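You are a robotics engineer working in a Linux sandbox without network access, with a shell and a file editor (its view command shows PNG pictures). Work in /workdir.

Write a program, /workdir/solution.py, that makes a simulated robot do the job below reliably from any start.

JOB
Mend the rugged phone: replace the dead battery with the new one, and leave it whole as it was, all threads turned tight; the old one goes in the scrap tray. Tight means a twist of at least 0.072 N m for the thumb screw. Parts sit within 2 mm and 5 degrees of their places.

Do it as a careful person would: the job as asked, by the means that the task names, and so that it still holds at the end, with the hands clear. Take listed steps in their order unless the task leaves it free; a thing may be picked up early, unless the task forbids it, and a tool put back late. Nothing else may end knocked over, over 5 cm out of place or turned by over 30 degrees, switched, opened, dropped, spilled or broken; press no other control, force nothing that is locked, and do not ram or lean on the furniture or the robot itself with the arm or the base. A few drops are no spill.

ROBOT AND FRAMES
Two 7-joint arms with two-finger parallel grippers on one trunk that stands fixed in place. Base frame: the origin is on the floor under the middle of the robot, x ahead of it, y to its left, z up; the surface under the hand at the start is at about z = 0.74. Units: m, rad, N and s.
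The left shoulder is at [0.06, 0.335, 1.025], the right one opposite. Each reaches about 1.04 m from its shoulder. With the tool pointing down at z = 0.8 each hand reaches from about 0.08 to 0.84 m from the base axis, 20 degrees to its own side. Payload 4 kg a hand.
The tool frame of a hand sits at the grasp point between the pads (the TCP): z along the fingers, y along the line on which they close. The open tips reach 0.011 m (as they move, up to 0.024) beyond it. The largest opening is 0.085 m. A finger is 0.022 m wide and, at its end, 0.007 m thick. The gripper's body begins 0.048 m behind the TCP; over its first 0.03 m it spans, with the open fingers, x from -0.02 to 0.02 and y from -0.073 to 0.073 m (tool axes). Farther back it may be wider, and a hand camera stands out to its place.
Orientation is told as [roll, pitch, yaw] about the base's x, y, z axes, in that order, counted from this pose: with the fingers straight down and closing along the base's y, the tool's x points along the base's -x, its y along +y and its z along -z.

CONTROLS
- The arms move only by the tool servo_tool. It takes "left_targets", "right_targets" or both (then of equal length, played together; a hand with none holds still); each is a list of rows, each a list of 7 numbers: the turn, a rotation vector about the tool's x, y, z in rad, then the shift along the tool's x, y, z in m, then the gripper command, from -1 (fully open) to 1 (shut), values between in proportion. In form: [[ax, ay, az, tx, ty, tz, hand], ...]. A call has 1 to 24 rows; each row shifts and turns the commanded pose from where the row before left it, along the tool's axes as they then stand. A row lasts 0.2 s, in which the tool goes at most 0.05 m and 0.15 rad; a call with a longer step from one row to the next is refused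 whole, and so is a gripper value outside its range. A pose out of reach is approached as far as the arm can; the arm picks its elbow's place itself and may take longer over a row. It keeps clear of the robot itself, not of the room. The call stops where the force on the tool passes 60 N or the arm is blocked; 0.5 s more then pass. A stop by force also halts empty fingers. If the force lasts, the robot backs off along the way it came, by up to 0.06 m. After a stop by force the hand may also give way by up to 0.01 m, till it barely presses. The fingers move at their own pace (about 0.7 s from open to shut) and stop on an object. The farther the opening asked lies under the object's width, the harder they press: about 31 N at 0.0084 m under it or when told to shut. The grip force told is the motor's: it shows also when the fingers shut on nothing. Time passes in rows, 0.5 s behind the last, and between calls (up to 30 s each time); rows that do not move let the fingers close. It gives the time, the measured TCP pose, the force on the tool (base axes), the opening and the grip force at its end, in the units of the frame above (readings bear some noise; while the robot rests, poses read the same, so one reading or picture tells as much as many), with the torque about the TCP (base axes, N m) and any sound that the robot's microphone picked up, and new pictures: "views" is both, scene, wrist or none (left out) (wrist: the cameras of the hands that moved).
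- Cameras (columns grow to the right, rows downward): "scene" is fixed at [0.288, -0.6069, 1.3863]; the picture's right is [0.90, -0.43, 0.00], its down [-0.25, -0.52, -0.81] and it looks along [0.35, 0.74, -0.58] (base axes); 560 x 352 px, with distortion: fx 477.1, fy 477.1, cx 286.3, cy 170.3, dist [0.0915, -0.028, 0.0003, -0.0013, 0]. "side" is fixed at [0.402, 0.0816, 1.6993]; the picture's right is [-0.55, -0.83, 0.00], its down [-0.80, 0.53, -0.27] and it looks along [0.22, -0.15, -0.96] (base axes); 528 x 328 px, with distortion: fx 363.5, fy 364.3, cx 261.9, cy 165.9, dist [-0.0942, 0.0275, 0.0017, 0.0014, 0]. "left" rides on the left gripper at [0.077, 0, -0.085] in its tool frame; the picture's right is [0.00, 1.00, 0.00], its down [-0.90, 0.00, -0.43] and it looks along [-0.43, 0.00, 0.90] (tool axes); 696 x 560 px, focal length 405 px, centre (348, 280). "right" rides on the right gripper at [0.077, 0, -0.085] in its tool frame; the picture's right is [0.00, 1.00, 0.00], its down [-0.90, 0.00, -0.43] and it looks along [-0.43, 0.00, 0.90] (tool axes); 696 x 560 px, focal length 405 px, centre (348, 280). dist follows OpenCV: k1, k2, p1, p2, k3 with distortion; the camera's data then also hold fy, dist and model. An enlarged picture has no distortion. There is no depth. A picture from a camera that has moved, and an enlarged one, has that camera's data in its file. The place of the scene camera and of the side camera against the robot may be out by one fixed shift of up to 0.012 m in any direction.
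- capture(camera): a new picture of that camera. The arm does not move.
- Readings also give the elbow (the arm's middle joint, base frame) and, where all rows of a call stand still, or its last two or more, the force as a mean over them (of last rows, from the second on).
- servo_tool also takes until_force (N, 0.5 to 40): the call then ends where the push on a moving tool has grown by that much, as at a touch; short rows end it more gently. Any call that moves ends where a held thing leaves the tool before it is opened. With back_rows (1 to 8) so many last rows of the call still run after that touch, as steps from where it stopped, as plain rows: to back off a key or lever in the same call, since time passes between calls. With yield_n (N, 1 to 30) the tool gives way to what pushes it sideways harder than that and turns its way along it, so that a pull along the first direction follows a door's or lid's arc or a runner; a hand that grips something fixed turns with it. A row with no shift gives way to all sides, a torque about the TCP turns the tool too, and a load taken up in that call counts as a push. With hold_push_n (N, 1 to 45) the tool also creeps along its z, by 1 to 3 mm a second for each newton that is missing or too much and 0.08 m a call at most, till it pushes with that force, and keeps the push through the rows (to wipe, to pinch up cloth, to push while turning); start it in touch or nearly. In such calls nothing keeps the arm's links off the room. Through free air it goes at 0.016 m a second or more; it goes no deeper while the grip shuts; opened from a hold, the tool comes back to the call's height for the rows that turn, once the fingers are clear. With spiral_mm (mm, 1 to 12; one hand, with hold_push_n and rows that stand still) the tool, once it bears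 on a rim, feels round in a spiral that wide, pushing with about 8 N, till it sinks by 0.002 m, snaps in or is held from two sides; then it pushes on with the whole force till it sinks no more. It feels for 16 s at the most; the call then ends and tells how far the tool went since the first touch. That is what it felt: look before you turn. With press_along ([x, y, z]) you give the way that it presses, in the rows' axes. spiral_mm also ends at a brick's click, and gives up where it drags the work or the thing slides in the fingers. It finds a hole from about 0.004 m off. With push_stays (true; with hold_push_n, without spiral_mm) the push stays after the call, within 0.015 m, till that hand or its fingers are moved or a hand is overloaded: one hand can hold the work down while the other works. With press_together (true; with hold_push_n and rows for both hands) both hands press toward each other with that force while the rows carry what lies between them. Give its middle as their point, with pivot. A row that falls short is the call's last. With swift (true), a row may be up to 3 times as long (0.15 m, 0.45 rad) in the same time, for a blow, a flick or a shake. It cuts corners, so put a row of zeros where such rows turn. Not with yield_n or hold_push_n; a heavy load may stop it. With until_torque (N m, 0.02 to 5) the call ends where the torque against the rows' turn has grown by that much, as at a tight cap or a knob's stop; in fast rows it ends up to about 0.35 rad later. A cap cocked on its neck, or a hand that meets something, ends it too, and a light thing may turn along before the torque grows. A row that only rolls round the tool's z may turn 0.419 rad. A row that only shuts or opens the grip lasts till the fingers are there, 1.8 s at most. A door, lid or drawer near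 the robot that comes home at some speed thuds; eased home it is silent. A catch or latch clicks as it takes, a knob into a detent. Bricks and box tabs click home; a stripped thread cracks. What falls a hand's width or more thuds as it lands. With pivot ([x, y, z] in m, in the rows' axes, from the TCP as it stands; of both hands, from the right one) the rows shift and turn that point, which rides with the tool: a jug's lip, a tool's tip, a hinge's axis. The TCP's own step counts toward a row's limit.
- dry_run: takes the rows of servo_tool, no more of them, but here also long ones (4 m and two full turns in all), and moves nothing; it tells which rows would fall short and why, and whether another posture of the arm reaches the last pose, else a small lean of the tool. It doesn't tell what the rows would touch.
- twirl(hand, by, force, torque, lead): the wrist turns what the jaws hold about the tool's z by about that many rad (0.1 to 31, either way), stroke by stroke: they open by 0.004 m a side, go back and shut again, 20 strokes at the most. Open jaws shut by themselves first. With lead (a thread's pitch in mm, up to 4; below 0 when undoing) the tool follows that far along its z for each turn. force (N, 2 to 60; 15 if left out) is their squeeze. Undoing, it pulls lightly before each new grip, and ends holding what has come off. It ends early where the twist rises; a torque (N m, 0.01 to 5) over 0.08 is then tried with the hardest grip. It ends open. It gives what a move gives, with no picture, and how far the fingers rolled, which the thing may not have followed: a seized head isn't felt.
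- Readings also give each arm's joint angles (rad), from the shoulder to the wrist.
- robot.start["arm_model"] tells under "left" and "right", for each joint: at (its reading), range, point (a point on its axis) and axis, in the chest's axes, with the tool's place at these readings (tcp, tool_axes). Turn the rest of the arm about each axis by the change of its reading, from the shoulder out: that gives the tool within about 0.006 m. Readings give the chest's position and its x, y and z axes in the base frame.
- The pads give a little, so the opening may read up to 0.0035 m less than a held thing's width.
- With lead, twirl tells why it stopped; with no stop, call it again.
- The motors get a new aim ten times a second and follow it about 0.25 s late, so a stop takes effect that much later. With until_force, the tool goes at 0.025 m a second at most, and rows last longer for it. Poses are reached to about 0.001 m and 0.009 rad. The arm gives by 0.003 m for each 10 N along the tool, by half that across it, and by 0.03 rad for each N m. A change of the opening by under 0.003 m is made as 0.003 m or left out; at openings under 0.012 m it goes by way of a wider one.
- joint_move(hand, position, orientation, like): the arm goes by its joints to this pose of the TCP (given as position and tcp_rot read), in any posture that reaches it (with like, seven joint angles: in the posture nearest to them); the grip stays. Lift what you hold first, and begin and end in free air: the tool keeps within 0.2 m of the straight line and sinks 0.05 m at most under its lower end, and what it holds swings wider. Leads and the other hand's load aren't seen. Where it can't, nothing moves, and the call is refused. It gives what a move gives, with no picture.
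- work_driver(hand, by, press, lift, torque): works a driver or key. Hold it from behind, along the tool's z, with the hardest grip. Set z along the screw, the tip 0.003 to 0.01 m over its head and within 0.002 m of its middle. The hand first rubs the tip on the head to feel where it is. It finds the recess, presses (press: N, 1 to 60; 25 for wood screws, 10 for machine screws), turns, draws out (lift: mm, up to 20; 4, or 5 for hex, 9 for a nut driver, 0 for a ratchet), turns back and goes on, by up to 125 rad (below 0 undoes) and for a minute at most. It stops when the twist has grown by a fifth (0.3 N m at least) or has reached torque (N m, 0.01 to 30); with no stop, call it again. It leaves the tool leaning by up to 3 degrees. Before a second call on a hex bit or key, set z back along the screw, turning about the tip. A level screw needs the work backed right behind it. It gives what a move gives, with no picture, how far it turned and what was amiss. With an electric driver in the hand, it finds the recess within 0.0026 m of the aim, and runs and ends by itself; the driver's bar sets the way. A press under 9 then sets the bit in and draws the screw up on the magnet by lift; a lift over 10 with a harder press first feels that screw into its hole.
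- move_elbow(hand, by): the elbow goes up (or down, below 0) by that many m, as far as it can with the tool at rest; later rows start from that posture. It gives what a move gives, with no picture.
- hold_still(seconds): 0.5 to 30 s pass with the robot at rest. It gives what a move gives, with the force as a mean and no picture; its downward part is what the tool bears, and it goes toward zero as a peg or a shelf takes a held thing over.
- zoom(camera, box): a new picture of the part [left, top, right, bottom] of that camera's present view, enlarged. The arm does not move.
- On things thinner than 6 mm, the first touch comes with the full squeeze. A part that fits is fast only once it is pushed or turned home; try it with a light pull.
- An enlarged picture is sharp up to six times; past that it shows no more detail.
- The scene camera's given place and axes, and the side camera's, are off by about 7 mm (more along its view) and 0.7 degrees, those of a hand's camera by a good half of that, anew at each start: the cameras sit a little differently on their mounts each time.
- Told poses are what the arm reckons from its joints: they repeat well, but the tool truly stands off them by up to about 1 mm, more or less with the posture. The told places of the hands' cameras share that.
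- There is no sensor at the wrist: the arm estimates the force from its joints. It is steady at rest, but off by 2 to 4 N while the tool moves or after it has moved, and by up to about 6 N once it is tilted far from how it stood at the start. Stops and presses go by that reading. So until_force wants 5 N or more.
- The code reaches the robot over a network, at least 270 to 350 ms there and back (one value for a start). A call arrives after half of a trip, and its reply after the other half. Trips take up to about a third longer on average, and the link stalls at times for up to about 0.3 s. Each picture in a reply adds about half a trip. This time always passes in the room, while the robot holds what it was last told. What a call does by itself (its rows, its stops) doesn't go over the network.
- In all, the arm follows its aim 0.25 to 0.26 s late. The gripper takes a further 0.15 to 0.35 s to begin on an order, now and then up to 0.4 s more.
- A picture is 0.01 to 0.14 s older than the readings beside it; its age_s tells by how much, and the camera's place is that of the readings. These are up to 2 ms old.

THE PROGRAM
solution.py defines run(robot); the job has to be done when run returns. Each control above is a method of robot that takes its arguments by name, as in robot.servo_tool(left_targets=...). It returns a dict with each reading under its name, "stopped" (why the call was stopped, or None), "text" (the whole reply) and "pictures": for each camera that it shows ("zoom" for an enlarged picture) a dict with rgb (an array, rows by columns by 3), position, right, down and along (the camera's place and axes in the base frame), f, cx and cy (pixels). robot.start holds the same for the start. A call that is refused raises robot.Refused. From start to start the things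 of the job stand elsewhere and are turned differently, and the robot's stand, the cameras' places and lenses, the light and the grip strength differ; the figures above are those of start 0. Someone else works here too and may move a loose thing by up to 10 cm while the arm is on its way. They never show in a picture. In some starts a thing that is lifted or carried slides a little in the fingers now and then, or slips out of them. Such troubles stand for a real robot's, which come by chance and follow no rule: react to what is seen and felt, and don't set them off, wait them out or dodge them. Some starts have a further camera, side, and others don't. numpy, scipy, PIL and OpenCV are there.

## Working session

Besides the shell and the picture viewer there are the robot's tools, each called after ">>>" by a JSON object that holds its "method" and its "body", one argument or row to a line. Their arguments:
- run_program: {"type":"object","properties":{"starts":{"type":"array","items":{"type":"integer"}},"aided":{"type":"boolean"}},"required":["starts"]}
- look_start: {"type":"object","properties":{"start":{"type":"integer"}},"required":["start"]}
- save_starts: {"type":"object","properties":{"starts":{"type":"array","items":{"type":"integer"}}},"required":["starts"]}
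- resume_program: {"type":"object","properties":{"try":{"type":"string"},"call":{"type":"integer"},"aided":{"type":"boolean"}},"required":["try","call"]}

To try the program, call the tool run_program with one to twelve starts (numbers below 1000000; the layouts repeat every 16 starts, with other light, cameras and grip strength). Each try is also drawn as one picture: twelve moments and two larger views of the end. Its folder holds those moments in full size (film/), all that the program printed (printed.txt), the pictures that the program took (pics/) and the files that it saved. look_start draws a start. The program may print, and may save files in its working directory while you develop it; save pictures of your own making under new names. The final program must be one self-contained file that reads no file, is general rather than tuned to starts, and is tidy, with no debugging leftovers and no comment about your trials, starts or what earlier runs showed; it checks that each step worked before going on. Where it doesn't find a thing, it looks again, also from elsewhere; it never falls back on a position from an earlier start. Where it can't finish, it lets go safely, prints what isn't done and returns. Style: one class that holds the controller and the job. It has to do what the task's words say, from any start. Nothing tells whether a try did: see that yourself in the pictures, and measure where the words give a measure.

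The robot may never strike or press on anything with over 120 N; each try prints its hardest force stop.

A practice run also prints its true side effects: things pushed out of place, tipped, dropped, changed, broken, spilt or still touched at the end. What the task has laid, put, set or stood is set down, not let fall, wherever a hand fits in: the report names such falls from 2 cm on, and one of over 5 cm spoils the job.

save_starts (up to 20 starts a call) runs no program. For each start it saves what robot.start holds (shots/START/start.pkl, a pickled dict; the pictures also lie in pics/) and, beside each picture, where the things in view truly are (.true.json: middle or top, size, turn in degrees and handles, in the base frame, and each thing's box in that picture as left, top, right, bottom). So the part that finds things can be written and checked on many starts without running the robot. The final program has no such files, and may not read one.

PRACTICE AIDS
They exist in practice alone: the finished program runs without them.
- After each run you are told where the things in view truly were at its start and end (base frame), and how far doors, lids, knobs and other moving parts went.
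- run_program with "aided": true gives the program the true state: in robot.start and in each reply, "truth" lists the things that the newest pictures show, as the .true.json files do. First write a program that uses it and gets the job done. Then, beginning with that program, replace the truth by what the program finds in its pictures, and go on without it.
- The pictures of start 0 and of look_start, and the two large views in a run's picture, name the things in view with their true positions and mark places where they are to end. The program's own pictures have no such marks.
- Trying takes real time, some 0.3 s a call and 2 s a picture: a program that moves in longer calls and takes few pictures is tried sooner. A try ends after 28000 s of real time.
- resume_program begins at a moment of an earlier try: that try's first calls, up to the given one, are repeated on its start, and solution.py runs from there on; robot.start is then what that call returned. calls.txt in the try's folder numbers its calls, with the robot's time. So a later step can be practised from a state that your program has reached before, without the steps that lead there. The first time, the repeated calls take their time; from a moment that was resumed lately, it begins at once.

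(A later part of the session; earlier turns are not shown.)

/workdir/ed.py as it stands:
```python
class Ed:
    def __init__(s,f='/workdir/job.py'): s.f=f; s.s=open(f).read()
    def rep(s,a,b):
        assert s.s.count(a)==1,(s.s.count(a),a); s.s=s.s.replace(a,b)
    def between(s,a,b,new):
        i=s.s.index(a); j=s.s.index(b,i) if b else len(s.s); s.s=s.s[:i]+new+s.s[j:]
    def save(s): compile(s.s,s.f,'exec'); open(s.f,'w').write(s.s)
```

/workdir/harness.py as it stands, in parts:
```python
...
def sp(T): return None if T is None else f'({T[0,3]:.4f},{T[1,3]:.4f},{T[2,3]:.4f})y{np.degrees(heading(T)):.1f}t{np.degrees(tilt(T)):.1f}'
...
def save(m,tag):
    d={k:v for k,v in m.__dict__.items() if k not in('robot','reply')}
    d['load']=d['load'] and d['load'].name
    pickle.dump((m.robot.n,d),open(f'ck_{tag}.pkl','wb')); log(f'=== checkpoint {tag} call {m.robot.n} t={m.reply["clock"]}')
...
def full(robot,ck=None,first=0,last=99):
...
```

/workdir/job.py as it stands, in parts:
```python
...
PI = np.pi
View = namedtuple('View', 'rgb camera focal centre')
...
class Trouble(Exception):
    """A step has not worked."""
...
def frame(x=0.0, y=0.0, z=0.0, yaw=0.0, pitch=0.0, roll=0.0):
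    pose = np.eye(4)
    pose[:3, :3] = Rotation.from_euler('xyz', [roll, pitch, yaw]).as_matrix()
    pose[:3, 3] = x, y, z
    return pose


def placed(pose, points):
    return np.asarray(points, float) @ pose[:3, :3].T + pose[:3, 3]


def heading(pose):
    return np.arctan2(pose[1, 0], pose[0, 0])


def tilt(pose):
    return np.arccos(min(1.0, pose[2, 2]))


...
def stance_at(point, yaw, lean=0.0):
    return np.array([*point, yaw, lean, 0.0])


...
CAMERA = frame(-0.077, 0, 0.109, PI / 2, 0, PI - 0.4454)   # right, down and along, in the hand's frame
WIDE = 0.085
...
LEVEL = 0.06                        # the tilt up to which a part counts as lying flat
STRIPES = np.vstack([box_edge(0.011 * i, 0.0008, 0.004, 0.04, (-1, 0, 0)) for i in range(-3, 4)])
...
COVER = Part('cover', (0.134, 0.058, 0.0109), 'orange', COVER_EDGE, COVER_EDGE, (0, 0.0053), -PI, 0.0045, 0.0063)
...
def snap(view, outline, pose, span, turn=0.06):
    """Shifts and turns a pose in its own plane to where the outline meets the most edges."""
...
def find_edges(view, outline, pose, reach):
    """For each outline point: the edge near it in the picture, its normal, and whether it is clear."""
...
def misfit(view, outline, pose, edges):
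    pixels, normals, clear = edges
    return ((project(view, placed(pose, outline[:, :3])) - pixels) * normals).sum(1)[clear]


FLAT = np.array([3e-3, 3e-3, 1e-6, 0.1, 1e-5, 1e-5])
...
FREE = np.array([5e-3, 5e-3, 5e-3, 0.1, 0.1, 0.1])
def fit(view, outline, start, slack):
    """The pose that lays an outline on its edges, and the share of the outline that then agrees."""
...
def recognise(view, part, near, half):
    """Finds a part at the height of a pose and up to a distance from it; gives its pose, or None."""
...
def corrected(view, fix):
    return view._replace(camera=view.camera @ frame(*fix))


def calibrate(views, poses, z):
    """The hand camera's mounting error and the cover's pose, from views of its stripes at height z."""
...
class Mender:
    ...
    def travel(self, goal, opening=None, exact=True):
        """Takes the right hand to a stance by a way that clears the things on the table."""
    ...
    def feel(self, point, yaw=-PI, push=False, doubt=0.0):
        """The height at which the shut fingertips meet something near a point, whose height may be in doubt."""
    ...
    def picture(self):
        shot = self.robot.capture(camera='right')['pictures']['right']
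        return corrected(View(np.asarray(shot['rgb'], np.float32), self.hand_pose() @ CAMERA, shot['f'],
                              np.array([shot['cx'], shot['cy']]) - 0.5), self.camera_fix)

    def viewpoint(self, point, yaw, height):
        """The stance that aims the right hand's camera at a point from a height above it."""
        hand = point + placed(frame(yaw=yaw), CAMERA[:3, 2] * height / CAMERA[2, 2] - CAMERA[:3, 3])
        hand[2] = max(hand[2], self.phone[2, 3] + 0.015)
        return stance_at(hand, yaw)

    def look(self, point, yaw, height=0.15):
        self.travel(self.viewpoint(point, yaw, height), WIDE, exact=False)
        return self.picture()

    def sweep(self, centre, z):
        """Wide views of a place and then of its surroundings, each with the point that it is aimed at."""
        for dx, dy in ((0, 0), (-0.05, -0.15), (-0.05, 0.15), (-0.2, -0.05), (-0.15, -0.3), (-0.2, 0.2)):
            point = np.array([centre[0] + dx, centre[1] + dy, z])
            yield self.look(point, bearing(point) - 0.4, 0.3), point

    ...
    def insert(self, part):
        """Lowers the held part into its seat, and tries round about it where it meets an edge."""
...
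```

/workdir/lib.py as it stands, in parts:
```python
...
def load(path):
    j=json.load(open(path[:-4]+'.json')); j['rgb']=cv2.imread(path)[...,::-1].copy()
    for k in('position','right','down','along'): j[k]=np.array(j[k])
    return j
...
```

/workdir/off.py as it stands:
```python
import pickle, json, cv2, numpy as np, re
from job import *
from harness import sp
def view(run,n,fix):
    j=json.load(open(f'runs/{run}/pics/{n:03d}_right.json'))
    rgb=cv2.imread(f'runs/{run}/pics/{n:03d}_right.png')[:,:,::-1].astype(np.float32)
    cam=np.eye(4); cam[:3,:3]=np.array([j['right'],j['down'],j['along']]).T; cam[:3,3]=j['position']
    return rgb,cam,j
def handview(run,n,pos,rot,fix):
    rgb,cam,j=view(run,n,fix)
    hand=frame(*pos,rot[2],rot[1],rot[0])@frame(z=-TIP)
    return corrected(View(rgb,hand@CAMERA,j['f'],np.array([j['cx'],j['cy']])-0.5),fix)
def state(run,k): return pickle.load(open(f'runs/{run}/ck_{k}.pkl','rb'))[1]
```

>>> {"method": "run_program", "body": {
  "starts": [26,27,19,29,25,31,17,20,23,30],
  "aided": true
}}

```text
start 26: the program ran to its end; ended at 57 s after 31 calls; force stops 0; side effects: none; picture: runs/047_start26/film.png
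truly, at the start (base frame, m): new battery middle [0.635, -0.201, 0.747], turned -87.0 degrees; back cover middle [0.619, -0.02, 0.769], turned -90.0 degrees; thumb screw middle [0.56, -0.02, 0.775], turned -90.0 degrees; thumb screw middle [0.678, -0.02, 0.775], turned -90.0 degrees; fix scrap top [0.618, 0.17, 0.744], turned -90.0 degrees; scrap tray middle [0.618, 0.17, 0.755], turned -90.0 degrees; rugged phone middle [0.628, -0.02, 0.762], turned -90.0 degrees; leaflet middle [0.858, 0.052, 0.873], turned -91.0 degrees
truly, at the end (base frame, m): new battery middle [0.635, -0.201, 0.747], turned -87.0 degrees; back cover middle [0.619, -0.02, 0.769], turned -90.0 degrees; thumb screw middle [0.56, -0.02, 0.775], turned -90.0 degrees; thumb screw middle [0.678, -0.02, 0.775], turned -90.0 degrees; fix scrap top [0.618, 0.17, 0.744], turned -90.0 degrees; rugged phone middle [0.628, -0.02, 0.762], turned -90.0 degrees; scrap tray middle [0.618, 0.17, 0.755], turned -90.0 degrees; leaflet middle [0.858, 0.052, 0.873], turned -91.0 degrees

start 27: the program ran to its end; ended at 55 s after 31 calls; force stops 0; side effects: none; picture: runs/047_start27/film.png
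truly, at the start (base frame, m): new battery middle [0.767, -0.273, 0.747], turned -122.0 degrees; back cover middle [0.719, -0.07, 0.769], turned -90.0 degrees; thumb screw middle [0.66, -0.07, 0.775], turned -90.0 degrees; thumb screw middle [0.778, -0.07, 0.775], turned -90.0 degrees; fix scrap top [0.718, 0.12, 0.744], turned -90.0 degrees; scrap tray middle [0.718, 0.12, 0.755], turned -90.0 degrees; rugged phone middle [0.728, -0.07, 0.762], turned -90.0 degrees
truly, at the end (base frame, m): new battery middle [0.767, -0.273, 0.747], turned -122.0 degrees; back cover middle [0.719, -0.07, 0.769], turned -90.0 degrees; thumb screw middle [0.66, -0.07, 0.775], turned -90.0 degrees; thumb screw middle [0.778, -0.07, 0.775], turned -90.0 degrees; fix scrap top [0.718, 0.12, 0.744], turned -90.0 degrees; rugged phone middle [0.728, -0.07, 0.762], turned -90.0 degrees; scrap tray middle [0.718, 0.12, 0.755], turned -90.0 degrees; leaflet middle [0.977, 0.031, 0.873], turned -92.0 degrees

start 19: the program ran to its end; ended at 70 s after 31 calls; force stops 0; side effects: none; picture: runs/047_start19/film.png
truly, at the start (base frame, m): new battery middle [0.663, -0.332, 0.747], turned -57.0 degrees; back cover middle [0.619, -0.12, 0.769], turned -90.0 degrees; thumb screw middle [0.56, -0.12, 0.775], turned -90.0 degrees; thumb screw middle [0.678, -0.12, 0.775], turned -90.0 degrees; fix scrap top [0.618, 0.07, 0.744], turned -90.0 degrees; scrap tray middle [0.618, 0.07, 0.755], turned -90.0 degrees; rugged phone middle [0.628, -0.12, 0.762], turned -90.0 degrees
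truly, at the end (base frame, m): new battery middle [0.663, -0.332, 0.747], turned -57.0 degrees; back cover middle [0.619, -0.12, 0.769], turned -90.0 degrees; thumb screw middle [0.56, -0.12, 0.775], turned -90.0 degrees; thumb screw middle [0.678, -0.12, 0.775], turned -90.0 degrees; fix scrap top [0.618, 0.07, 0.744], turned -90.0 degrees; rugged phone middle [0.628, -0.12, 0.762], turned -90.0 degrees; scrap tray middle [0.618, 0.07, 0.755], turned -90.0 degrees; leaflet middle [0.87, 0.004, 0.873], turned -90.0 degrees

start 29: the program ran to its end; ended at 54 s after 31 calls; force stops 0; side effects: none; picture: runs/047_start29/film.png
truly, at the start (base frame, m): new battery middle [0.677, -0.19, 0.747], turned -76.0 degrees; back cover middle [0.669, -0.02, 0.769], turned -90.0 degrees; thumb screw middle [0.61, -0.02, 0.775], turned -90.0 degrees; thumb screw middle [0.728, -0.02, 0.775], turned -90.0 degrees; fix scrap top [0.668, 0.17, 0.744], turned -90.0 degrees; rugged phone middle [0.678, -0.02, 0.762], turned -90.0 degrees; scrap tray middle [0.668, 0.17, 0.755], turned -90.0 degrees; leaflet middle [0.901, -0.064, 0.873], turned -82.0 degrees
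truly, at the end (base frame, m): new battery middle [0.677, -0.19, 0.747], turned -76.0 degrees; back cover middle [0.669, -0.02, 0.769], turned -90.0 degrees; thumb screw middle [0.61, -0.02, 0.775], turned -90.0 degrees; thumb screw middle [0.728, -0.02, 0.775], turned -90.0 degrees; fix scrap top [0.668, 0.17, 0.744], turned -90.0 degrees; rugged phone middle [0.678, -0.02, 0.762], turned -90.0 degrees; scrap tray middle [0.668, 0.17, 0.755], turned -90.0 degrees; leaflet middle [0.901, -0.064, 0.873], turned -82.0 degrees

start 25: the program ran to its end; ended at 56 s after 31 calls; force stops 0; side effects: none; picture: runs/047_start25/film.png
truly, at the start (base frame, m): new battery middle [0.627, -0.174, 0.747], turned -84.0 degrees; back cover middle [0.619, 0.03, 0.769], turned -90.0 degrees; thumb screw middle [0.56, 0.03, 0.775], turned -90.0 degrees; thumb screw middle [0.678, 0.03, 0.775], turned -90.0 degrees; fix scrap top [0.618, 0.22, 0.744], turned -90.0 degrees; scrap tray middle [0.618, 0.22, 0.755], turned -90.0 degrees; rugged phone middle [0.628, 0.03, 0.762], turned -90.0 degrees
truly, at the end (base frame, m): new battery middle [0.627, -0.174, 0.747], turned -84.0 degrees; back cover middle [0.619, 0.03, 0.769], turned -90.0 degrees; thumb screw middle [0.56, 0.03, 0.775], turned -90.0 degrees; thumb screw middle [0.678, 0.03, 0.775], turned -90.0 degrees; fix scrap top [0.618, 0.22, 0.744], turned -90.0 degrees; rugged phone middle [0.628, 0.03, 0.762], turned -90.0 degrees; scrap tray middle [0.618, 0.22, 0.755], turned -90.0 degrees; leaflet middle [0.868, -0.071, 0.873], turned -89.0 degrees

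start 31: the program ran to its end; ended at 54 s after 31 calls; force stops 0; side effects: none; picture: runs/047_start31/film.png
truly, at the start (base frame, m): new battery middle [0.664, -0.176, 0.747], turned -92.0 degrees; back cover middle [0.669, 0.03, 0.769], turned -90.0 degrees; thumb screw middle [0.61, 0.03, 0.775], turned -90.0 degrees; thumb screw middle [0.728, 0.03, 0.775], turned -90.0 degrees; fix scrap top [0.668, 0.22, 0.744], turned -90.0 degrees; scrap tray middle [0.668, 0.22, 0.755], turned -90.0 degrees; rugged phone middle [0.678, 0.03, 0.762], turned -90.0 degrees
truly, at the end (base frame, m): new battery middle [0.664, -0.176, 0.747], turned -92.0 degrees; back cover middle [0.669, 0.03, 0.769], turned -90.0 degrees; thumb screw middle [0.61, 0.03, 0.775], turned -90.0 degrees; thumb screw middle [0.728, 0.03, 0.775], turned -90.0 degrees; fix scrap top [0.668, 0.22, 0.744], turned -90.0 degrees; rugged phone middle [0.678, 0.03, 0.762], turned -90.0 degrees; scrap tray middle [0.668, 0.22, 0.755], turned -90.0 degrees; leaflet middle [0.933, -0.075, 0.873], turned -90.0 degrees

start 17: the program ran to its end; ended at 55 s after 31 calls; force stops 0; side effects: none; picture: runs/047_start17/film.png
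truly, at the start (base frame, m): new battery middle [0.627, -0.193, 0.747], turned -125.0 degrees; back cover middle [0.619, -0.02, 0.769], turned -90.0 degrees; thumb screw middle [0.56, -0.02, 0.775], turned -90.0 degrees; thumb screw middle [0.678, -0.02, 0.775], turned -90.0 degrees; fix scrap top [0.618, 0.17, 0.744], turned -90.0 degrees; scrap tray middle [0.618, 0.17, 0.755], turned -90.0 degrees; rugged phone middle [0.628, -0.02, 0.762], turned -90.0 degrees
truly, at the end (base frame, m): new battery middle [0.627, -0.193, 0.747], turned -125.0 degrees; back cover middle [0.619, -0.02, 0.769], turned -90.0 degrees; thumb screw middle [0.56, -0.02, 0.775], turned -90.0 degrees; thumb screw middle [0.678, -0.02, 0.775], turned -90.0 degrees; fix scrap top [0.618, 0.17, 0.744], turned -90.0 degrees; rugged phone middle [0.628, -0.02, 0.762], turned -90.0 degrees; scrap tray middle [0.618, 0.17, 0.755], turned -90.0 degrees; leaflet middle [0.846, -0.05, 0.873], turned -84.0 degrees

start 20: the program ran to its end; ended at 57 s after 31 calls; force stops 0; side effects: none; picture: runs/047_start20/film.png
truly, at the start (base frame, m): new battery middle [0.747, -0.286, 0.747], turned -65.0 degrees; back cover middle [0.719, -0.07, 0.769], turned -90.0 degrees; thumb screw middle [0.66, -0.07, 0.775], turned -90.0 degrees; thumb screw middle [0.778, -0.07, 0.775], turned -90.0 degrees; fix scrap top [0.718, 0.12, 0.744], turned -90.0 degrees; scrap tray middle [0.718, 0.12, 0.755], turned -90.0 degrees; rugged phone middle [0.728, -0.07, 0.762], turned -90.0 degrees
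truly, at the end (base frame, m): new battery middle [0.747, -0.286, 0.747], turned -65.0 degrees; back cover middle [0.719, -0.07, 0.769], turned -90.0 degrees; thumb screw middle [0.66, -0.07, 0.775], turned -90.0 degrees; thumb screw middle [0.778, -0.07, 0.775], turned -90.0 degrees; fix scrap top [0.718, 0.12, 0.744], turned -90.0 degrees; rugged phone middle [0.728, -0.07, 0.762], turned -90.0 degrees; scrap tray middle [0.718, 0.12, 0.755], turned -90.0 degrees; leaflet middle [0.943, -0.01, 0.873], turned -89.0 degrees

start 23: the program ran to its end; ended at 54 s after 31 calls; force stops 0; side effects: none; picture: runs/047_start23/film.png
truly, at the start (base frame, m): new battery middle [0.595, -0.185, 0.753], turned -121.0 degrees; back cover middle [0.619, -0.02, 0.769], turned -90.0 degrees; thumb screw middle [0.56, -0.02, 0.775], turned -90.0 degrees; thumb screw middle [0.678, -0.02, 0.775], turned -90.0 degrees; fix scrap top [0.618, 0.17, 0.744], turned -90.0 degrees; scrap tray middle [0.618, 0.17, 0.755], turned -90.0 degrees; rugged phone middle [0.628, -0.02, 0.762], turned -90.0 degrees
truly, at the end (base frame, m): new battery middle [0.595, -0.185, 0.753], turned -121.0 degrees; back cover middle [0.619, -0.02, 0.769], turned -90.0 degrees; thumb screw middle [0.56, -0.02, 0.775], turned -90.0 degrees; thumb screw middle [0.678, -0.02, 0.775], turned -90.0 degrees; fix scrap top [0.618, 0.17, 0.744], turned -90.0 degrees; rugged phone middle [0.628, -0.02, 0.762], turned -90.0 degrees; scrap tray middle [0.618, 0.17, 0.755], turned -90.0 degrees; leaflet middle [0.861, -0.062, 0.873], turned -93.0 degrees

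start 30: the program ran to its end; ended at 57 s after 31 calls; force stops 0; side effects: none; picture: runs/047_start30/film.png
truly, at the start (base frame, m): new battery middle [0.674, -0.215, 0.747], turned -109.0 degrees; back cover middle [0.619, -0.02, 0.769], turned -90.0 degrees; thumb screw middle [0.56, -0.02, 0.775], turned -90.0 degrees; thumb screw middle [0.678, -0.02, 0.775], turned -90.0 degrees; fix scrap top [0.618, 0.17, 0.744], turned -90.0 degrees; scrap tray middle [0.618, 0.17, 0.755], turned -90.0 degrees; rugged phone middle [0.628, -0.02, 0.762], turned -90.0 degrees; leaflet middle [0.849, 0.052, 0.873], turned -87.0 degrees
truly, at the end (base frame, m): new battery middle [0.674, -0.215, 0.747], turned -109.0 degrees; back cover middle [0.619, -0.02, 0.769], turned -90.0 degrees; thumb screw middle [0.56, -0.02, 0.775], turned -90.0 degrees; thumb screw middle [0.678, -0.02, 0.775], turned -90.0 degrees; fix scrap top [0.618, 0.17, 0.744], turned -90.0 degrees; rugged phone middle [0.628, -0.02, 0.762], turned -90.0 degrees; scrap tray middle [0.618, 0.17, 0.755], turned -90.0 degrees; leaflet middle [0.849, 0.052, 0.873], turned -87.0 degrees
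```

```bash
cd /workdir; cat > t15.py <<'E'
from off import *
import glob
np.set_printoptions(precision=2,suppress=True,linewidth=220)
def cal2(views, poses, edges, z, sig):
    n=len(views)
    scale = np.r_[[4e-3]*3,[4e-3]*3,[1e-2,1e-2,0.03,1e-3],np.tile(sig,n)]
    def unpack(u):
        v=u*scale
        outline = STRIPES + np.pad(STRIPES[:, 3:6] * v[9], ((0, 0), (0, 6)))
        return v[:6], frame(*poses[-1][:2, 3] + v[6:8], z, heading(poses[-1]) + v[8]), outline, v[10:].reshape(n,6)
    def f(u):
        fix,cover,outline,own=unpack(u)
        return np.concatenate([misfit(corrected(v,fix),outline,cover@frame(*o),e) for v,e,o in zip(views,edges,own)]+[u])
    u=least_squares(f,np.zeros(len(scale))).x
    return unpack(u)
D={}
try: D=pickle.load(open('t15.pkl','rb'))
except: 
    for f in sorted(glob.glob('runs/047_*/views.pkl')):
        out,cover,top=pickle.load(open(f,'rb')); views=[View(*v) for v in out]; poses=[]
        for v in views:
            s=recognise(v,COVER,cover,0.02); poses.append(None if s is None else fit(v,STRIPES,s,FREE)[0])
        D[f]=(out,poses,top)
    pickle.dump(D,open('t15.pkl','wb'))
sets={'old':[0,3,4,6,7,10],'all':list(range(11)),'side':[0,3,4,6,8,9,10],'side2':[0,1,2,3,4,6,10]}
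R={}
for f,(out,poses,top) in D.items():
    views=[View(*v) for v in out]; print(f,[i for i,p in enumerate(poses) if p is None], np.degrees([heading(p) for p in poses if p is not None]))
    for name,idx in sets.items():
        idx=[i for i in idx if poses[i] is not None]
        vs,ps=[views[i] for i in idx],[poses[i] for i in idx]
        fix,c,e=calibrate(vs,ps,top); 
        edges=[find_edges(v,STRIPES,p,2) for v,p in zip(vs,ps)]
        fix2,c2,_,own=cal2(vs,ps,edges,top,[4e-4,4e-4,4e-4,1e-3,2e-3,2e-3])
        print(f'   {name:6s}',fix*1e3,sp(c),round(e,2),'|',fix2*1e3,sp(c2),abs(own[:,:3]).max().round(4))
        R.setdefault(name,[]).append([np.degrees(heading(c)),np.degrees(heading(c2))])
for k,v in R.items(): print(k,np.sqrt(np.mean(np.square(v),0)),abs(np.array(v)).max(0))
E
python3 t15.py
```

```text
runs/047_start17/views.pkl [] [-0.13 -0.12  0.11  0.05 -0.12  0.06 -0.01  0.12 -0.02  0.14 -0.1 ]
   old    [-1.9  -0.59  5.34 -0.01 -5.11 -6.34] (0.6189,-0.0195,0.7749)y-0.1t0.0 0.19 | [-2.06 -0.16  5.31 -0.65 -4.11 -4.31] (0.6188,-0.0195,0.7749)y-0.1t0.0 0.0002
   all    [-2.25 -0.75  5.37 -2.83 -2.94 -6.97] (0.6188,-0.0195,0.7749)y0.1t0.0 0.36 | [-1.87 -0.55  5.43 -2.28 -4.83 -6.14] (0.6188,-0.0195,0.7749)y-0.0t0.0 0.0003
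   side   [-1.92 -0.9   5.48 -3.8  -4.91 -7.78] (0.6188,-0.0194,0.7749)y0.1t0.0 0.31 | [-1.95 -0.44  5.41 -2.2  -4.5  -5.61] (0.6188,-0.0194,0.7749)y-0.0t0.0 0.0003
   side2  [-2.   -0.73  5.43 -2.02 -4.44 -7.18] (0.6189,-0.0195,0.7749)y-0.0t0.0 0.2 | [-1.95 -0.27  5.33 -1.24 -4.47 -4.83] (0.6188,-0.0195,0.7749)y-0.1t0.0 0.0002
runs/047_start19/views.pkl [] [0.22 0.33 0.31 0.28 0.33 0.33 0.29 0.41 0.3  0.33 0.42]
   old    [ 2.96  0.45 -2.32  7.91 -2.43 -3.14] (0.6191,-0.1204,0.7745)y-0.1t0.0 0.45 | [ 2.5   0.86 -2.27  2.97 -0.06 -1.1 ] (0.6190,-0.1203,0.7745)y0.2t0.0 0.0004
   all    [ 2.46  0.57 -2.41  7.3   0.61 -2.64] (0.6190,-0.1203,0.7745)y-0.1t0.0 0.67 | [ 2.61  0.64 -2.24  5.7  -0.26 -2.33] (0.6190,-0.1203,0.7745)y0.0t0.0 0.0004
   side   [ 2.41  0.47 -2.24  8.34  0.87 -2.87] (0.6191,-0.1203,0.7745)y-0.1t0.0 0.44 | [ 2.55  0.72 -2.24  5.25  0.14 -1.85] (0.6190,-0.1202,0.7745)y0.1t0.0 0.0004
   side2  [ 2.9   0.34 -2.29  6.28 -2.02 -4.01] (0.6191,-0.1203,0.7745)y-0.0t0.0 0.58 | [ 2.55  0.72 -2.27  4.92 -0.13 -1.95] (0.6190,-0.1203,0.7745)y0.1t0.0 0.0004
runs/047_start20/views.pkl [] [-0.48 -0.27 -0.21 -0.25 -0.33 -0.4  -0.36 -0.35 -0.35 -0.34 -0.3 ]
   old    [ 3.68 -0.1   2.07 -4.67  6.23  1.97] (0.7187,-0.0692,0.7752)y0.1t0.0 0.18 | [3.75 0.77 1.86 1.44 5.67 6.32] (0.7188,-0.0693,0.7752)y-0.2t0.0 0.0003
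   all    [ 3.06  0.22  1.87 -2.04  9.85  3.7 ] (0.7187,-0.0693,0.7752)y0.0t0.0 0.33 | [ 3.49  0.75  1.85 -1.27  7.04  6.35] (0.7187,-0.0693,0.7752)y-0.1t0.0 0.0003
   side   [ 3.54  0.19  1.91 -2.1   6.95  3.72] (0.7187,-0.0693,0.7752)y-0.0t0.0 0.2 | [3.51 0.7  1.79 0.13 6.71 6.22] (0.7187,-0.0693,0.7752)y-0.1t0.0 0.0003
   side2  [ 3.8   0.17  2.   -1.58  5.47  3.54] (0.7187,-0.0693,0.7752)y-0.1t0.0 0.17 | [ 3.72  0.78  1.84 -0.11  5.65  6.5 ] (0.7187,-0.0693,0.7752)y-0.1t0.0 0.0003
runs/047_start23/views.pkl [] [-0.21 -0.02  0.22  0.04  0.03  0.15 -0.02  0.02 -0.02  0.08 -0.04]
   old    [-3.01  3.68  1.61 -1.44  3.49 -6.49] (0.6191,-0.0199,0.7751)y0.1t0.0 0.28 | [-2.57  4.28  1.51  0.36  1.49 -3.29] (0.6191,-0.0200,0.7751)y0.0t0.0 0.0003
   all    [-2.78  3.8   1.66  1.54  2.16 -5.67] (0.6192,-0.0200,0.7751)y-0.0t0.0 0.43 | [-2.49  4.04  1.61  1.1   1.02 -4.43] (0.6192,-0.0200,0.7751)y-0.0t0.0 0.0004
   side   [-2.72  3.79  1.6   0.57  1.76 -5.92] (0.6192,-0.0199,0.7751)y0.0t0.0 0.31 | [-2.47  4.14  1.53  0.7   0.96 -3.98] (0.6192,-0.0200,0.7751)y0.0t0.0 0.0003
   side2  [-3.37  4.11  1.4   3.12  5.49 -3.77] (0.6191,-0.0199,0.7751)y-0.1t0.0 0.24 | [-2.71  4.2   1.44  1.69  2.33 -3.37] (0.6191,-0.0199,0.7751)y-0.0t0.0 0.0003
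runs/047_start25/views.pkl [] [-0.17 -0.09 -0.13 -0.08 -0.11 -0.04 -0.01  0.04  0.06 -0.04  0.02]
   old    [ 0.26 -0.48  7.26  0.83  1.73 -1.1 ] (0.6194,0.0297,0.7746)y-0.1t0.0 0.21 | [ 0.34 -0.44  7.13  0.79  1.13 -0.66] (0.6194,0.0297,0.7746)y-0.1t0.0 0.0003
   all    [ 0.04 -0.55  7.34  0.61  3.01 -1.32] (0.6193,0.0298,0.7746)y-0.0t0.0 0.26 | [ 0.24 -0.57  7.17  0.47  2.07 -1.32] (0.6194,0.0298,0.7746)y-0.0t0.0 0.0003
   side   [-0.02 -0.5   7.28  0.27  3.37 -1.04] (0.6193,0.0298,0.7746)y0.0t0.0 0.23 | [ 0.25 -0.54  7.15  0.47  1.84 -1.08] (0.6194,0.0298,0.7746)y-0.0t0.0 0.0003
   side2  [ 0.12 -0.41  7.17  1.17  2.51 -0.7 ] (0.6194,0.0297,0.7746)y-0.1t0.0 0.22 | [ 0.25 -0.47  7.07  0.84  1.63 -0.88] (0.6194,0.0297,0.7746)y-0.1t0.0 0.0003
runs/047_start26/views.pkl [] [ 0.02  0.18  0.12  0.14  0.02  0.13 -0.06  0.14  0.15  0.05  0.09]
   old    [-1.31  2.44 11.18 -2.95 11.18  7.59] (0.6175,-0.0202,0.7751)y0.5t0.0 2.5 | [-0.75  1.82 10.96  1.05  7.99  4.71] (0.6177,-0.0203,0.7751)y0.2t0.0 0.0006
   all    [-1.73  1.97 10.82  7.29 13.67  6.47] (0.6180,-0.0203,0.7751)y-0.0t0.0 2.07 | [-0.84  1.75 10.97  5.37  8.62  4.75] (0.6179,-0.0204,0.7751)y0.0t0.0 0.0008
   side   [-0.64  2.25 11.23  6.59  6.8   7.18] (0.6178,-0.0203,0.7751)y-0.1t0.0 1.58 | [-0.64  1.85 10.97  3.62  7.07  4.73] (0.6178,-0.0204,0.7751)y0.1t0.0 0.0006
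   side2  [-1.83  1.99 11.05  7.46 13.84  7.44] (0.6179,-0.0202,0.7751)y0.0t0.0 1.61 | [-1.    1.69 10.95  4.69  9.37  4.77] (0.6179,-0.0204,0.7751)y0.1t0.0 0.0007
runs/047_start27/views.pkl [] [-0.45 -0.47 -0.43 -0.38 -0.38 -0.36 -0.42 -0.28 -0.3  -0.41 -0.3 ]
   old    [-3.   -2.32  2.75 -4.97  3.24  2.79] (0.7190,-0.0695,0.7749)y-0.0t0.0 0.37 | [-2.68 -2.41  2.74 -2.26  1.46  2.27] (0.7190,-0.0696,0.7749)y-0.2t0.0 0.0003
   all    [-3.02 -2.24  2.91 -5.36  3.44  3.21] (0.7190,-0.0695,0.7749)y-0.0t0.0 0.32 | [-2.62 -2.4   2.84 -4.49  1.56  2.39] (0.7191,-0.0696,0.7749)y-0.1t0.0 0.0004
   side   [-3.   -2.46  3.   -6.16  3.27  1.74] (0.7190,-0.0695,0.7749)y0.0t0.0 0.35 | [-2.81 -2.42  2.86 -3.88  2.24  2.06] (0.7191,-0.0695,0.7749)y-0.1t0.0 0.0003
   side2  [-3.44 -2.22  2.77 -4.77  5.83  3.55] (0.7190,-0.0695,0.7749)y-0.1t0.0 0.29 | [-2.71 -2.39  2.8  -3.43  1.94  2.41] (0.7191,-0.0696,0.7749)y-0.2t0.0 0.0003
runs/047_start29/views.pkl [] [0.23 0.24 0.18 0.15 0.22 0.11 0.18 0.24 0.2  0.12 0.13]
   old    [ 6.19 -0.69 -9.6   6.22 -3.99  3.82] (0.6691,-0.0199,0.7750)y-0.3t0.0 0.2 | [ 5.94 -0.79 -9.49  0.82 -2.98  3.11] (0.6690,-0.0199,0.7750)y0.1t0.0 0.0002
   all    [ 6.55 -1.08 -9.59  1.75 -6.22  1.91] (0.6690,-0.0200,0.7750)y-0.1t0.0 0.33 | [ 6.04 -0.95 -9.5   0.73 -3.73  2.48] (0.6690,-0.0200,0.7750)y0.0t0.0 0.0002
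   side   [ 6.38 -1.04 -9.58  2.42 -5.21  2.06] (0.6691,-0.0200,0.7750)y-0.1t0.0 0.3 | [ 5.93 -0.88 -9.47  1.21 -3.19  2.62] (0.6690,-0.0199,0.7750)y0.0t0.0 0.0002
   side2  [ 6.33 -1.17 -9.55  0.88 -4.89  1.12] (0.6691,-0.0199,0.7750)y0.0t0.0 0.23 | [ 6.01 -0.83 -9.49  0.48 -3.45  2.64] (0.6691,-0.0199,0.7750)y0.0t0.0 0.0002
runs/047_start30/views.pkl [] [0.13 0.19 0.14 0.2  0.2  0.37 0.22 0.25 0.33 0.32 0.32]
   old    [-4.96  2.35 -0.64  4.1  -0.22  4.05] (0.6188,-0.0184,0.7761)y-0.1t0.0 0.22 | [-4.24  1.99 -0.52 -0.47 -3.26  2.14] (0.6188,-0.0185,0.7761)y0.2t0.0 0.0005
   all    [-4.69  2.14 -0.53  1.63 -1.62  2.68] (0.6188,-0.0184,0.7761)y0.1t0.0 0.82 | [-3.92  1.88 -0.45  0.79 -4.49  1.12] (0.6188,-0.0185,0.7761)y0.1t0.0 0.0005
   side   [-4.74  2.19 -0.51  2.92 -1.45  3.04] (0.6188,-0.0184,0.7761)y0.0t0.0 0.2 | [-4.18  1.93 -0.5   1.   -3.52  1.69] (0.6188,-0.0185,0.7761)y0.1t0.0 0.0004
   side2  [-4.92  1.85 -0.41 -1.38 -0.23  0.71] (0.6188,-0.0184,0.7761)y0.2t0.0 0.28 | [-3.93  2.03 -0.57 -0.81 -4.32  1.83] (0.6188,-0.0185,0.7761)y0.2t0.0 0.0004
runs/047_start31/views.pkl [] [-0.07 -0.07 -0.12 -0.14 -0.09 -0.14 -0.05 -0.1  -0.05 -0.21 -0.07]
   old    [ 2.34  2.03 -9.52 -3.06  0.82 -3.57] (0.6692,0.0299,0.7750)y0.1t0.0 0.14 | [ 2.46  2.32 -9.66 -0.79  0.25 -1.75] (0.6692,0.0298,0.7750)y-0.1t0.0 0.0003
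   all    [ 2.56  2.08 -9.45 -3.47 -0.45 -3.16] (0.6692,0.0299,0.7750)y0.1t0.0 0.34 | [ 2.65  2.12 -9.59 -2.55 -0.71 -2.74] (0.6693,0.0299,0.7750)y0.0t0.0 0.0003
   side   [ 2.17  2.07 -9.48 -2.6   1.87 -3.43] (0.6692,0.0299,0.7750)y0.1t0.0 0.15 | [ 2.43  2.18 -9.64 -1.47  0.58 -2.52] (0.6692,0.0299,0.7750)y-0.0t0.0 0.0002
   side2  [ 2.54  2.11 -9.61 -4.24 -0.36 -2.91] (0.6692,0.0299,0.7750)y0.1t0.0 0.25 | [ 2.62  2.21 -9.69 -2.17 -0.77 -2.18] (0.6692,0.0298,0.7750)y-0.0t0.0 0.0003
old [0.21 0.15] [0.52 0.24]
all [0.05 0.05] [0.08 0.1 ]
side [0.06 0.07] [0.11 0.15]
side2 [0.1 0.1] [0.24 0.17]
```

```bash
cd /workdir; cat > e4.py <<'E'
from ed import Ed
e=Ed()
e.between('    def viewpoint(self','    def sweep(','''    def look(self, point, yaw, height=0.15):
        """A picture of a point, from the empty right hand's camera at a height above it."""
        hand = point + placed(frame(yaw=yaw), CAMERA[:3, 2] * height / CAMERA[2, 2] - CAMERA[:3, 3])
        hand[2] = max(hand[2], self.phone[2, 3] + 0.015)
        self.travel(stance_at(hand, yaw), WIDE, exact=False)
        return self.picture()

''')
e.between('''        views, poses = [], []
''','''        top = self.feel(np.mean''','''        views, poses = [], []
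        for dx, dy, yaw, height in SURVEY:
            view = self.look(cover[:3, 3] + [dx, dy, 0], yaw, height)
            seen = recognise(view, COVER, cover, 0.02)
            if seen is not None:
                views.append(view)
                poses.append(fit(view, STRIPES, seen, FREE)[0])
        if len(views) < len(SURVEY) - 2:
            raise Trouble('the cover was not seen clearly')
''')
e.rep("if error > 4:","if error > 5:")
e.rep('''SEARCH = 0.00065''','''SURVEY = ((-0.05, -0.05, 0, 0.22), (0, -0.09, 0, 0.19), (0, 0.09, 0, 0.19), (0, 0, 0, 0.15),    # aim, heading and height
          (0, 0, -0.5 * PI, 0.15), (-0.08, 0, -0.5 * PI, 0.19), (0, 0, -1.5 * PI, 0.15),
          (-0.03, -0.03, -PI, 0.19), (0, 0.08, -PI, 0.17), (0, -0.08, -PI, 0.17), (0, 0, -PI, 0.15))
SEARCH = 0.00065''')
e.rep('''        pose, share = fit(view, part.marks, snap(view, part.marks, guess, 0.004), FLAT)
        return pose if share > 0.85 and tilt(guess) < LEVEL else recognise(view, part, guess, 0.05)
''','''        pose, share = fit(view, part.marks, snap(view, part.marks, guess, 0.004), FLAT)
        return pose if share > 0.85 and tilt(guess) < LEVEL else recognise(view, part, guess, 0.05)
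''')
e.save()
E
python3 e4.py; cat > solution.py <<'E'
import sys; sys.path.insert(0,'/workdir')
import harness
def run(robot): harness.full(robot)
E
```

```text
(no output)
```

>>> {"method": "run_program", "body": {
  "starts": [26,18,23,30,128,129,131,132,136,137,139,143]
}}

```text
start 26: the program ran to its end; ended at 962 s after 336 calls; force stops 0; side effects: none; picture: runs/048_start26/film.png
truly, at the start (base frame, m): new battery middle [0.635, -0.201, 0.747], turned -87.0 degrees; back cover middle [0.619, -0.02, 0.769], turned -90.0 degrees; thumb screw middle [0.56, -0.02, 0.775], turned -90.0 degrees; thumb screw middle [0.678, -0.02, 0.775], turned -90.0 degrees; fix scrap top [0.618, 0.17, 0.744], turned -90.0 degrees; scrap tray middle [0.618, 0.17, 0.755], turned -90.0 degrees; rugged phone middle [0.628, -0.02, 0.762], turned -90.0 degrees; leaflet middle [0.858, 0.052, 0.873], turned -91.0 degrees
truly, at the end (base frame, m): new battery middle [0.611, -0.02, 0.76], turned -90.0 degrees; back cover middle [0.619, -0.02, 0.769], turned -90.0 degrees; thumb screw middle [0.56, -0.019, 0.775], turned -54.0 degrees; thumb screw middle [0.678, -0.02, 0.775], turned -40.0 degrees; fix scrap top [0.618, 0.17, 0.744], turned -90.0 degrees; rugged phone middle [0.628, -0.02, 0.762], turned -90.0 degrees; scrap tray middle [0.618, 0.17, 0.755], turned -90.0 degrees
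743.9 Trouble: a screw has not gone down.
892.9 Trouble: a screw has not gone down.
ALL DONE

start 18: the program ran to its end; ended at 1042 s after 433 calls; force stops 0; side effects: none; picture: runs/048_start18/film.png
truly, at the start (base frame, m): new battery middle [0.735, -0.181, 0.747], turned -58.0 degrees; back cover middle [0.669, 0.03, 0.769], turned -90.0 degrees; thumb screw middle [0.61, 0.03, 0.775], turned -90.0 degrees; thumb screw middle [0.728, 0.03, 0.775], turned -90.0 degrees; fix scrap top [0.668, 0.22, 0.744], turned -90.0 degrees; scrap tray middle [0.668, 0.22, 0.755], turned -90.0 degrees; rugged phone middle [0.678, 0.03, 0.762], turned -90.0 degrees
truly, at the end (base frame, m): new battery middle [0.672, 0.026, 0.769], turned -100.0 degrees; back cover middle [0.495, -0.135, 0.745], turned -90.0 degrees; battery connector middle [0.678, -0.128, 0.748], turned -90.0 degrees; battery bracket middle [0.663, -0.203, 0.747], turned -90.0 degrees; thumb screw middle [0.436, -0.135, 0.751], turned -15.0 degrees; thumb screw middle [0.554, -0.134, 0.751], turned -17.0 degrees; dead battery middle [0.678, 0.223, 0.747], turned -138.0 degrees; fix scrap top [0.668, 0.22, 0.744], turned -90.0 degrees; rugged phone middle [0.679, 0.03, 0.762], turned -90.0 degrees; scrap tray middle [0.668, 0.22, 0.755], turned -90.0 degrees
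640.0 Trouble: the new battery slipped out of the fingers.
740.3 Trouble: the new battery could not be gripped.
837.1 Trouble: the new battery could not be gripped.
936.2 Trouble: the new battery could not be gripped.
1035.6 Trouble: the new battery could not be gripped.
FAILED put in the new battery

start 23: the program ran to its end; ended at 874 s after 322 calls; force stops 0; side effects: none; picture: runs/048_start23/film.png
truly, at the start (base frame, m): new battery middle [0.595, -0.185, 0.753], turned -121.0 degrees; back cover middle [0.619, -0.02, 0.769], turned -90.0 degrees; thumb screw middle [0.56, -0.02, 0.775], turned -90.0 degrees; thumb screw middle [0.678, -0.02, 0.775], turned -90.0 degrees; fix scrap top [0.618, 0.17, 0.744], turned -90.0 degrees; scrap tray middle [0.618, 0.17, 0.755], turned -90.0 degrees; rugged phone middle [0.628, -0.02, 0.762], turned -90.0 degrees
truly, at the end (base frame, m): new battery middle [0.612, -0.02, 0.76], turned -90.0 degrees; back cover middle [0.62, -0.02, 0.769], turned -90.0 degrees; thumb screw middle [0.56, -0.02, 0.775], turned -50.0 degrees; thumb screw middle [0.678, -0.02, 0.775], turned -40.0 degrees; dead battery middle [0.623, 0.171, 0.747], turned -138.0 degrees; fix scrap top [0.618, 0.17, 0.744], turned -90.0 degrees; rugged phone middle [0.628, -0.02, 0.762], turned -90.0 degrees; scrap tray middle [0.618, 0.17, 0.755], turned -90.0 degrees
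ALL DONE

start 30: the program ran to its end; ended at 880 s after 306 calls; force stops 0; side effects: none; picture: runs/048_start30/film.png
truly, at the start (base frame, m): new battery middle [0.674, -0.215, 0.747], turned -109.0 degrees; back cover middle [0.619, -0.02, 0.769], turned -90.0 degrees; thumb screw middle [0.56, -0.02, 0.775], turned -90.0 degrees; thumb screw middle [0.678, -0.02, 0.775], turned -90.0 degrees; fix scrap top [0.618, 0.17, 0.744], turned -90.0 degrees; scrap tray middle [0.618, 0.17, 0.755], turned -90.0 degrees; rugged phone middle [0.628, -0.02, 0.762], turned -90.0 degrees; leaflet middle [0.849, 0.052, 0.873], turned -87.0 degrees
truly, at the end (base frame, m): new battery middle [0.611, -0.019, 0.76], turned -90.0 degrees; back cover middle [0.619, -0.019, 0.769], turned -90.0 degrees; thumb screw middle [0.56, -0.02, 0.775], turned -45.0 degrees; thumb screw middle [0.678, -0.02, 0.775], turned -40.0 degrees; dead battery middle [0.623, 0.172, 0.747], turned -138.0 degrees; fix scrap top [0.618, 0.17, 0.744], turned -90.0 degrees; rugged phone middle [0.628, -0.02, 0.762], turned -90.0 degrees; scrap tray middle [0.618, 0.17, 0.755], turned -90.0 degrees
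ALL DONE

start 128: the program ran to its end; ended at 1005 s after 366 calls; force stops 0; side effects: none; picture: runs/048_start128/film.png
truly, at the start (base frame, m): new battery middle [0.683, -0.166, 0.747], turned -86.0 degrees; back cover middle [0.669, -0.02, 0.769], turned -90.0 degrees; thumb screw middle [0.61, -0.02, 0.775], turned -90.0 degrees; thumb screw middle [0.728, -0.02, 0.775], turned -90.0 degrees; fix scrap top [0.516, -0.033, 0.744], turned -90.0 degrees; scrap tray middle [0.516, -0.033, 0.755], turned -90.0 degrees; rugged phone middle [0.678, -0.02, 0.762], turned -90.0 degrees
truly, at the end (base frame, m): new battery middle [0.661, -0.019, 0.76], turned -90.0 degrees; back cover middle [0.669, -0.019, 0.769], turned -90.0 degrees; thumb screw middle [0.61, -0.02, 0.775], turned -43.0 degrees; thumb screw middle [0.728, -0.019, 0.775], turned -50.0 degrees; dead battery middle [0.522, -0.032, 0.747], turned -90.0 degrees; fix scrap top [0.516, -0.033, 0.744], turned -90.0 degrees; scrap tray middle [0.516, -0.033, 0.755], turned -90.0 degrees; rugged phone middle [0.678, -0.02, 0.762], turned -90.0 degrees
624.4 Trouble: the bracket has slid in the fingers.
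ALL DONE

start 129: the program ran to its end; ended at 872 s after 304 calls; force stops 0; side effects: none; picture: runs/048_start129/film.png
truly, at the start (base frame, m): new battery middle [0.627, -0.193, 0.747], turned -125.0 degrees; back cover middle [0.619, -0.02, 0.769], turned -90.0 degrees; thumb screw middle [0.56, -0.02, 0.775], turned -90.0 degrees; thumb screw middle [0.678, -0.02, 0.775], turned -90.0 degrees; fix scrap top [0.618, 0.17, 0.744], turned -90.0 degrees; scrap tray middle [0.618, 0.17, 0.755], turned -90.0 degrees; rugged phone middle [0.628, -0.02, 0.762], turned -90.0 degrees
truly, at the end (base frame, m): new battery middle [0.611, -0.02, 0.76], turned -90.0 degrees; back cover middle [0.619, -0.02, 0.769], turned -90.0 degrees; thumb screw middle [0.56, -0.02, 0.775], turned -42.0 degrees; thumb screw middle [0.678, -0.02, 0.775], turned -35.0 degrees; dead battery middle [0.623, 0.171, 0.747], turned -138.0 degrees; fix scrap top [0.618, 0.17, 0.744], turned -90.0 degrees; rugged phone middle [0.628, -0.02, 0.762], turned -90.0 degrees; scrap tray middle [0.618, 0.17, 0.755], turned -90.0 degrees
ALL DONE

start 131: the program ran to its end; ended at 1009 s after 372 calls; force stops 0; side effects: none; picture: runs/048_start131/film.png
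truly, at the start (base frame, m): new battery middle [0.663, -0.331, 0.747], turned -57.0 degrees; back cover middle [0.619, -0.12, 0.769], turned -90.0 degrees; thumb screw middle [0.56, -0.12, 0.775], turned -90.0 degrees; thumb screw middle [0.678, -0.12, 0.775], turned -90.0 degrees; fix scrap top [0.618, 0.07, 0.744], turned -90.0 degrees; scrap tray middle [0.618, 0.07, 0.755], turned -90.0 degrees; rugged phone middle [0.628, -0.12, 0.762], turned -90.0 degrees; leaflet middle [0.87, 0.005, 0.873], turned -90.0 degrees
truly, at the end (base frame, m): new battery middle [0.611, -0.12, 0.76], turned -89.0 degrees; back cover middle [0.62, -0.12, 0.769], turned -90.0 degrees; thumb screw middle [0.56, -0.12, 0.775], turned -47.0 degrees; thumb screw middle [0.678, -0.119, 0.775], turned -48.0 degrees; dead battery middle [0.624, 0.071, 0.747], turned -90.0 degrees; fix scrap top [0.618, 0.07, 0.744], turned -90.0 degrees; rugged phone middle [0.628, -0.12, 0.762], turned -89.0 degrees; scrap tray middle [0.618, 0.07, 0.755], turned -90.0 degrees
494.9 Trouble: the new battery slipped out of the fingers.
675.0 Trouble: the cover slipped out of the fingers.
936.6 Trouble: a screw has not gone down.
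ALL DONE

start 132: the program ran to its end; ended at 1091 s after 363 calls; force stops 0; side effects: none; picture: runs/048_start132/film.png
truly, at the start (base frame, m): new battery middle [0.747, -0.286, 0.747], turned -65.0 degrees; back cover middle [0.719, -0.07, 0.769], turned -90.0 degrees; thumb screw middle [0.66, -0.07, 0.775], turned -90.0 degrees; thumb screw middle [0.778, -0.07, 0.775], turned -90.0 degrees; fix scrap top [0.718, 0.12, 0.744], turned -90.0 degrees; rugged phone middle [0.728, -0.07, 0.762], turned -90.0 degrees; scrap tray middle [0.718, 0.12, 0.755], turned -90.0 degrees
truly, at the end (base frame, m): new battery middle [0.711, -0.07, 0.76], turned -90.0 degrees; back cover middle [0.719, -0.07, 0.769], turned -91.0 degrees; thumb screw middle [0.66, -0.069, 0.775], turned -37.0 degrees; thumb screw middle [0.778, -0.07, 0.775], turned -22.0 degrees; dead battery middle [0.726, 0.121, 0.747], turned -145.0 degrees; fix scrap top [0.718, 0.12, 0.744], turned -90.0 degrees; rugged phone middle [0.728, -0.07, 0.762], turned -90.0 degrees
ALL DONE

start 136: the program ran to its end; ended at 587 s after 231 calls; force stops 0; side effects: fix phone was pushed out of place; picture: runs/048_start136/film.png
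truly, at the start (base frame, m): new battery middle [0.589, -0.229, 0.753], turned -102.0 degrees; back cover middle [0.619, -0.07, 0.769], turned -90.0 degrees; thumb screw middle [0.56, -0.07, 0.775], turned -90.0 degrees; thumb screw middle [0.678, -0.07, 0.775], turned -90.0 degrees; fix scrap top [0.618, 0.12, 0.744], turned -90.0 degrees; scrap tray middle [0.618, 0.12, 0.755], turned -90.0 degrees; rugged phone middle [0.628, -0.07, 0.762], turned -90.0 degrees
truly, at the end (base frame, m): new battery middle [0.588, -0.228, 0.753], turned -100.0 degrees; back cover middle [0.446, -0.235, 0.745], turned -90.0 degrees; battery connector middle [0.692, -0.282, 0.766], turned -89.0 degrees; battery bracket middle [0.661, -0.217, 0.758], turned -89.0 degrees; thumb screw middle [0.387, -0.235, 0.751], turned -9.0 degrees; thumb screw middle [0.505, -0.235, 0.751], turned -12.0 degrees; dead battery middle [0.656, -0.281, 0.76], turned -89.0 degrees; fix scrap top [0.618, 0.12, 0.744], turned -90.0 degrees; scrap tray middle [0.618, 0.12, 0.755], turned -90.0 degrees; rugged phone middle [0.673, -0.281, 0.762], turned -89.0 degrees
315.9 Trouble: it found no way there; nothing moved.
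496.8 Trouble: the connector was not found.
517.3 Trouble: the open phone was not seen in its jig.
533.5 Trouble: the open phone was not seen in its jig.
549.2 Trouble: the open phone was not seen in its jig.
564.8 Trouble: the open phone was not seen in its jig.
580.9 Trouble: the open phone was not seen in its jig.
FAILED scrap the dead battery

start 137: the program ran to its end; ended at 1046 s after 372 calls; force stops 0; side effects: none; picture: runs/048_start137/film.png
truly, at the start (base frame, m): new battery middle [0.627, -0.174, 0.747], turned -84.0 degrees; back cover middle [0.619, 0.03, 0.769], turned -90.0 degrees; thumb screw middle [0.56, 0.03, 0.775], turned -90.0 degrees; thumb screw middle [0.678, 0.03, 0.775], turned -90.0 degrees; fix scrap top [0.618, 0.22, 0.744], turned -90.0 degrees; scrap tray middle [0.618, 0.22, 0.755], turned -90.0 degrees; rugged phone middle [0.628, 0.03, 0.762], turned -90.0 degrees
truly, at the end (base frame, m): new battery middle [0.61, 0.029, 0.76], turned -90.0 degrees; back cover middle [0.619, 0.029, 0.769], turned -90.0 degrees; thumb screw middle [0.559, 0.03, 0.775], turned -45.0 degrees; thumb screw middle [0.677, 0.03, 0.775], turned -70.0 degrees; dead battery middle [0.627, 0.222, 0.747], turned -136.0 degrees; fix scrap top [0.618, 0.22, 0.744], turned -90.0 degrees; rugged phone middle [0.627, 0.03, 0.762], turned -90.0 degrees; scrap tray middle [0.618, 0.22, 0.755], turned -90.0 degrees
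ALL DONE

start 139: the program ran to its end; ended at 1098 s after 388 calls; force stops 0; side effects: none; picture: runs/048_start139/film.png
truly, at the start (base frame, m): new battery middle [0.767, -0.273, 0.747], turned -122.0 degrees; back cover middle [0.719, -0.07, 0.769], turned -90.0 degrees; thumb screw middle [0.66, -0.07, 0.775], turned -90.0 degrees; thumb screw middle [0.778, -0.07, 0.775], turned -90.0 degrees; fix scrap top [0.718, 0.12, 0.744], turned -90.0 degrees; scrap tray middle [0.718, 0.12, 0.755], turned -90.0 degrees; rugged phone middle [0.728, -0.07, 0.762], turned -90.0 degrees
truly, at the end (base frame, m): new battery middle [0.712, -0.07, 0.76], turned -90.0 degrees; back cover middle [0.72, -0.07, 0.769], turned -91.0 degrees; thumb screw middle [0.66, -0.069, 0.775], turned -40.0 degrees; thumb screw middle [0.778, -0.07, 0.775], turned -36.0 degrees; dead battery middle [0.724, 0.121, 0.747], turned -146.0 degrees; fix scrap top [0.718, 0.12, 0.744], turned -90.0 degrees; rugged phone middle [0.728, -0.07, 0.762], turned -91.0 degrees
580.6 Trouble: the new battery slipped out of the fingers.
730.6 Trouble: the cover slipped out of the fingers.
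ALL DONE

start 143: the program ran to its end; ended at 1307 s after 506 calls; force stops 0; side effects: none; picture: runs/048_start143/film.png
truly, at the start (base frame, m): new battery middle [0.664, -0.176, 0.747], turned -92.0 degrees; back cover middle [0.669, 0.03, 0.769], turned -90.0 degrees; thumb screw middle [0.61, 0.03, 0.775], turned -90.0 degrees; thumb screw middle [0.728, 0.03, 0.775], turned -90.0 degrees; fix scrap top [0.668, 0.22, 0.744], turned -90.0 degrees; scrap tray middle [0.668, 0.22, 0.755], turned -90.0 degrees; rugged phone middle [0.678, 0.03, 0.762], turned -90.0 degrees
truly, at the end (base frame, m): new battery middle [0.661, 0.03, 0.76], turned -90.0 degrees; back cover middle [0.67, 0.03, 0.769], turned -90.0 degrees; thumb screw middle [0.61, 0.03, 0.775], turned -53.0 degrees; thumb screw middle [0.728, 0.03, 0.775], turned -33.0 degrees; dead battery middle [0.681, 0.239, 0.747], turned -127.0 degrees; fix scrap top [0.668, 0.22, 0.744], turned -90.0 degrees; rugged phone middle [0.678, 0.03, 0.762], turned -90.0 degrees; scrap tray middle [0.668, 0.22, 0.755], turned -90.0 degrees
534.6 Trouble: the dead battery slipped out of the fingers.
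586.9 Trouble: the dead battery slipped out of the fingers.
640.3 Trouble: the new battery slipped out of the fingers.
670.9 Trouble: the new battery slipped out of the fingers.
793.1 Trouble: the new battery did not go into its place.
ALL DONE
```

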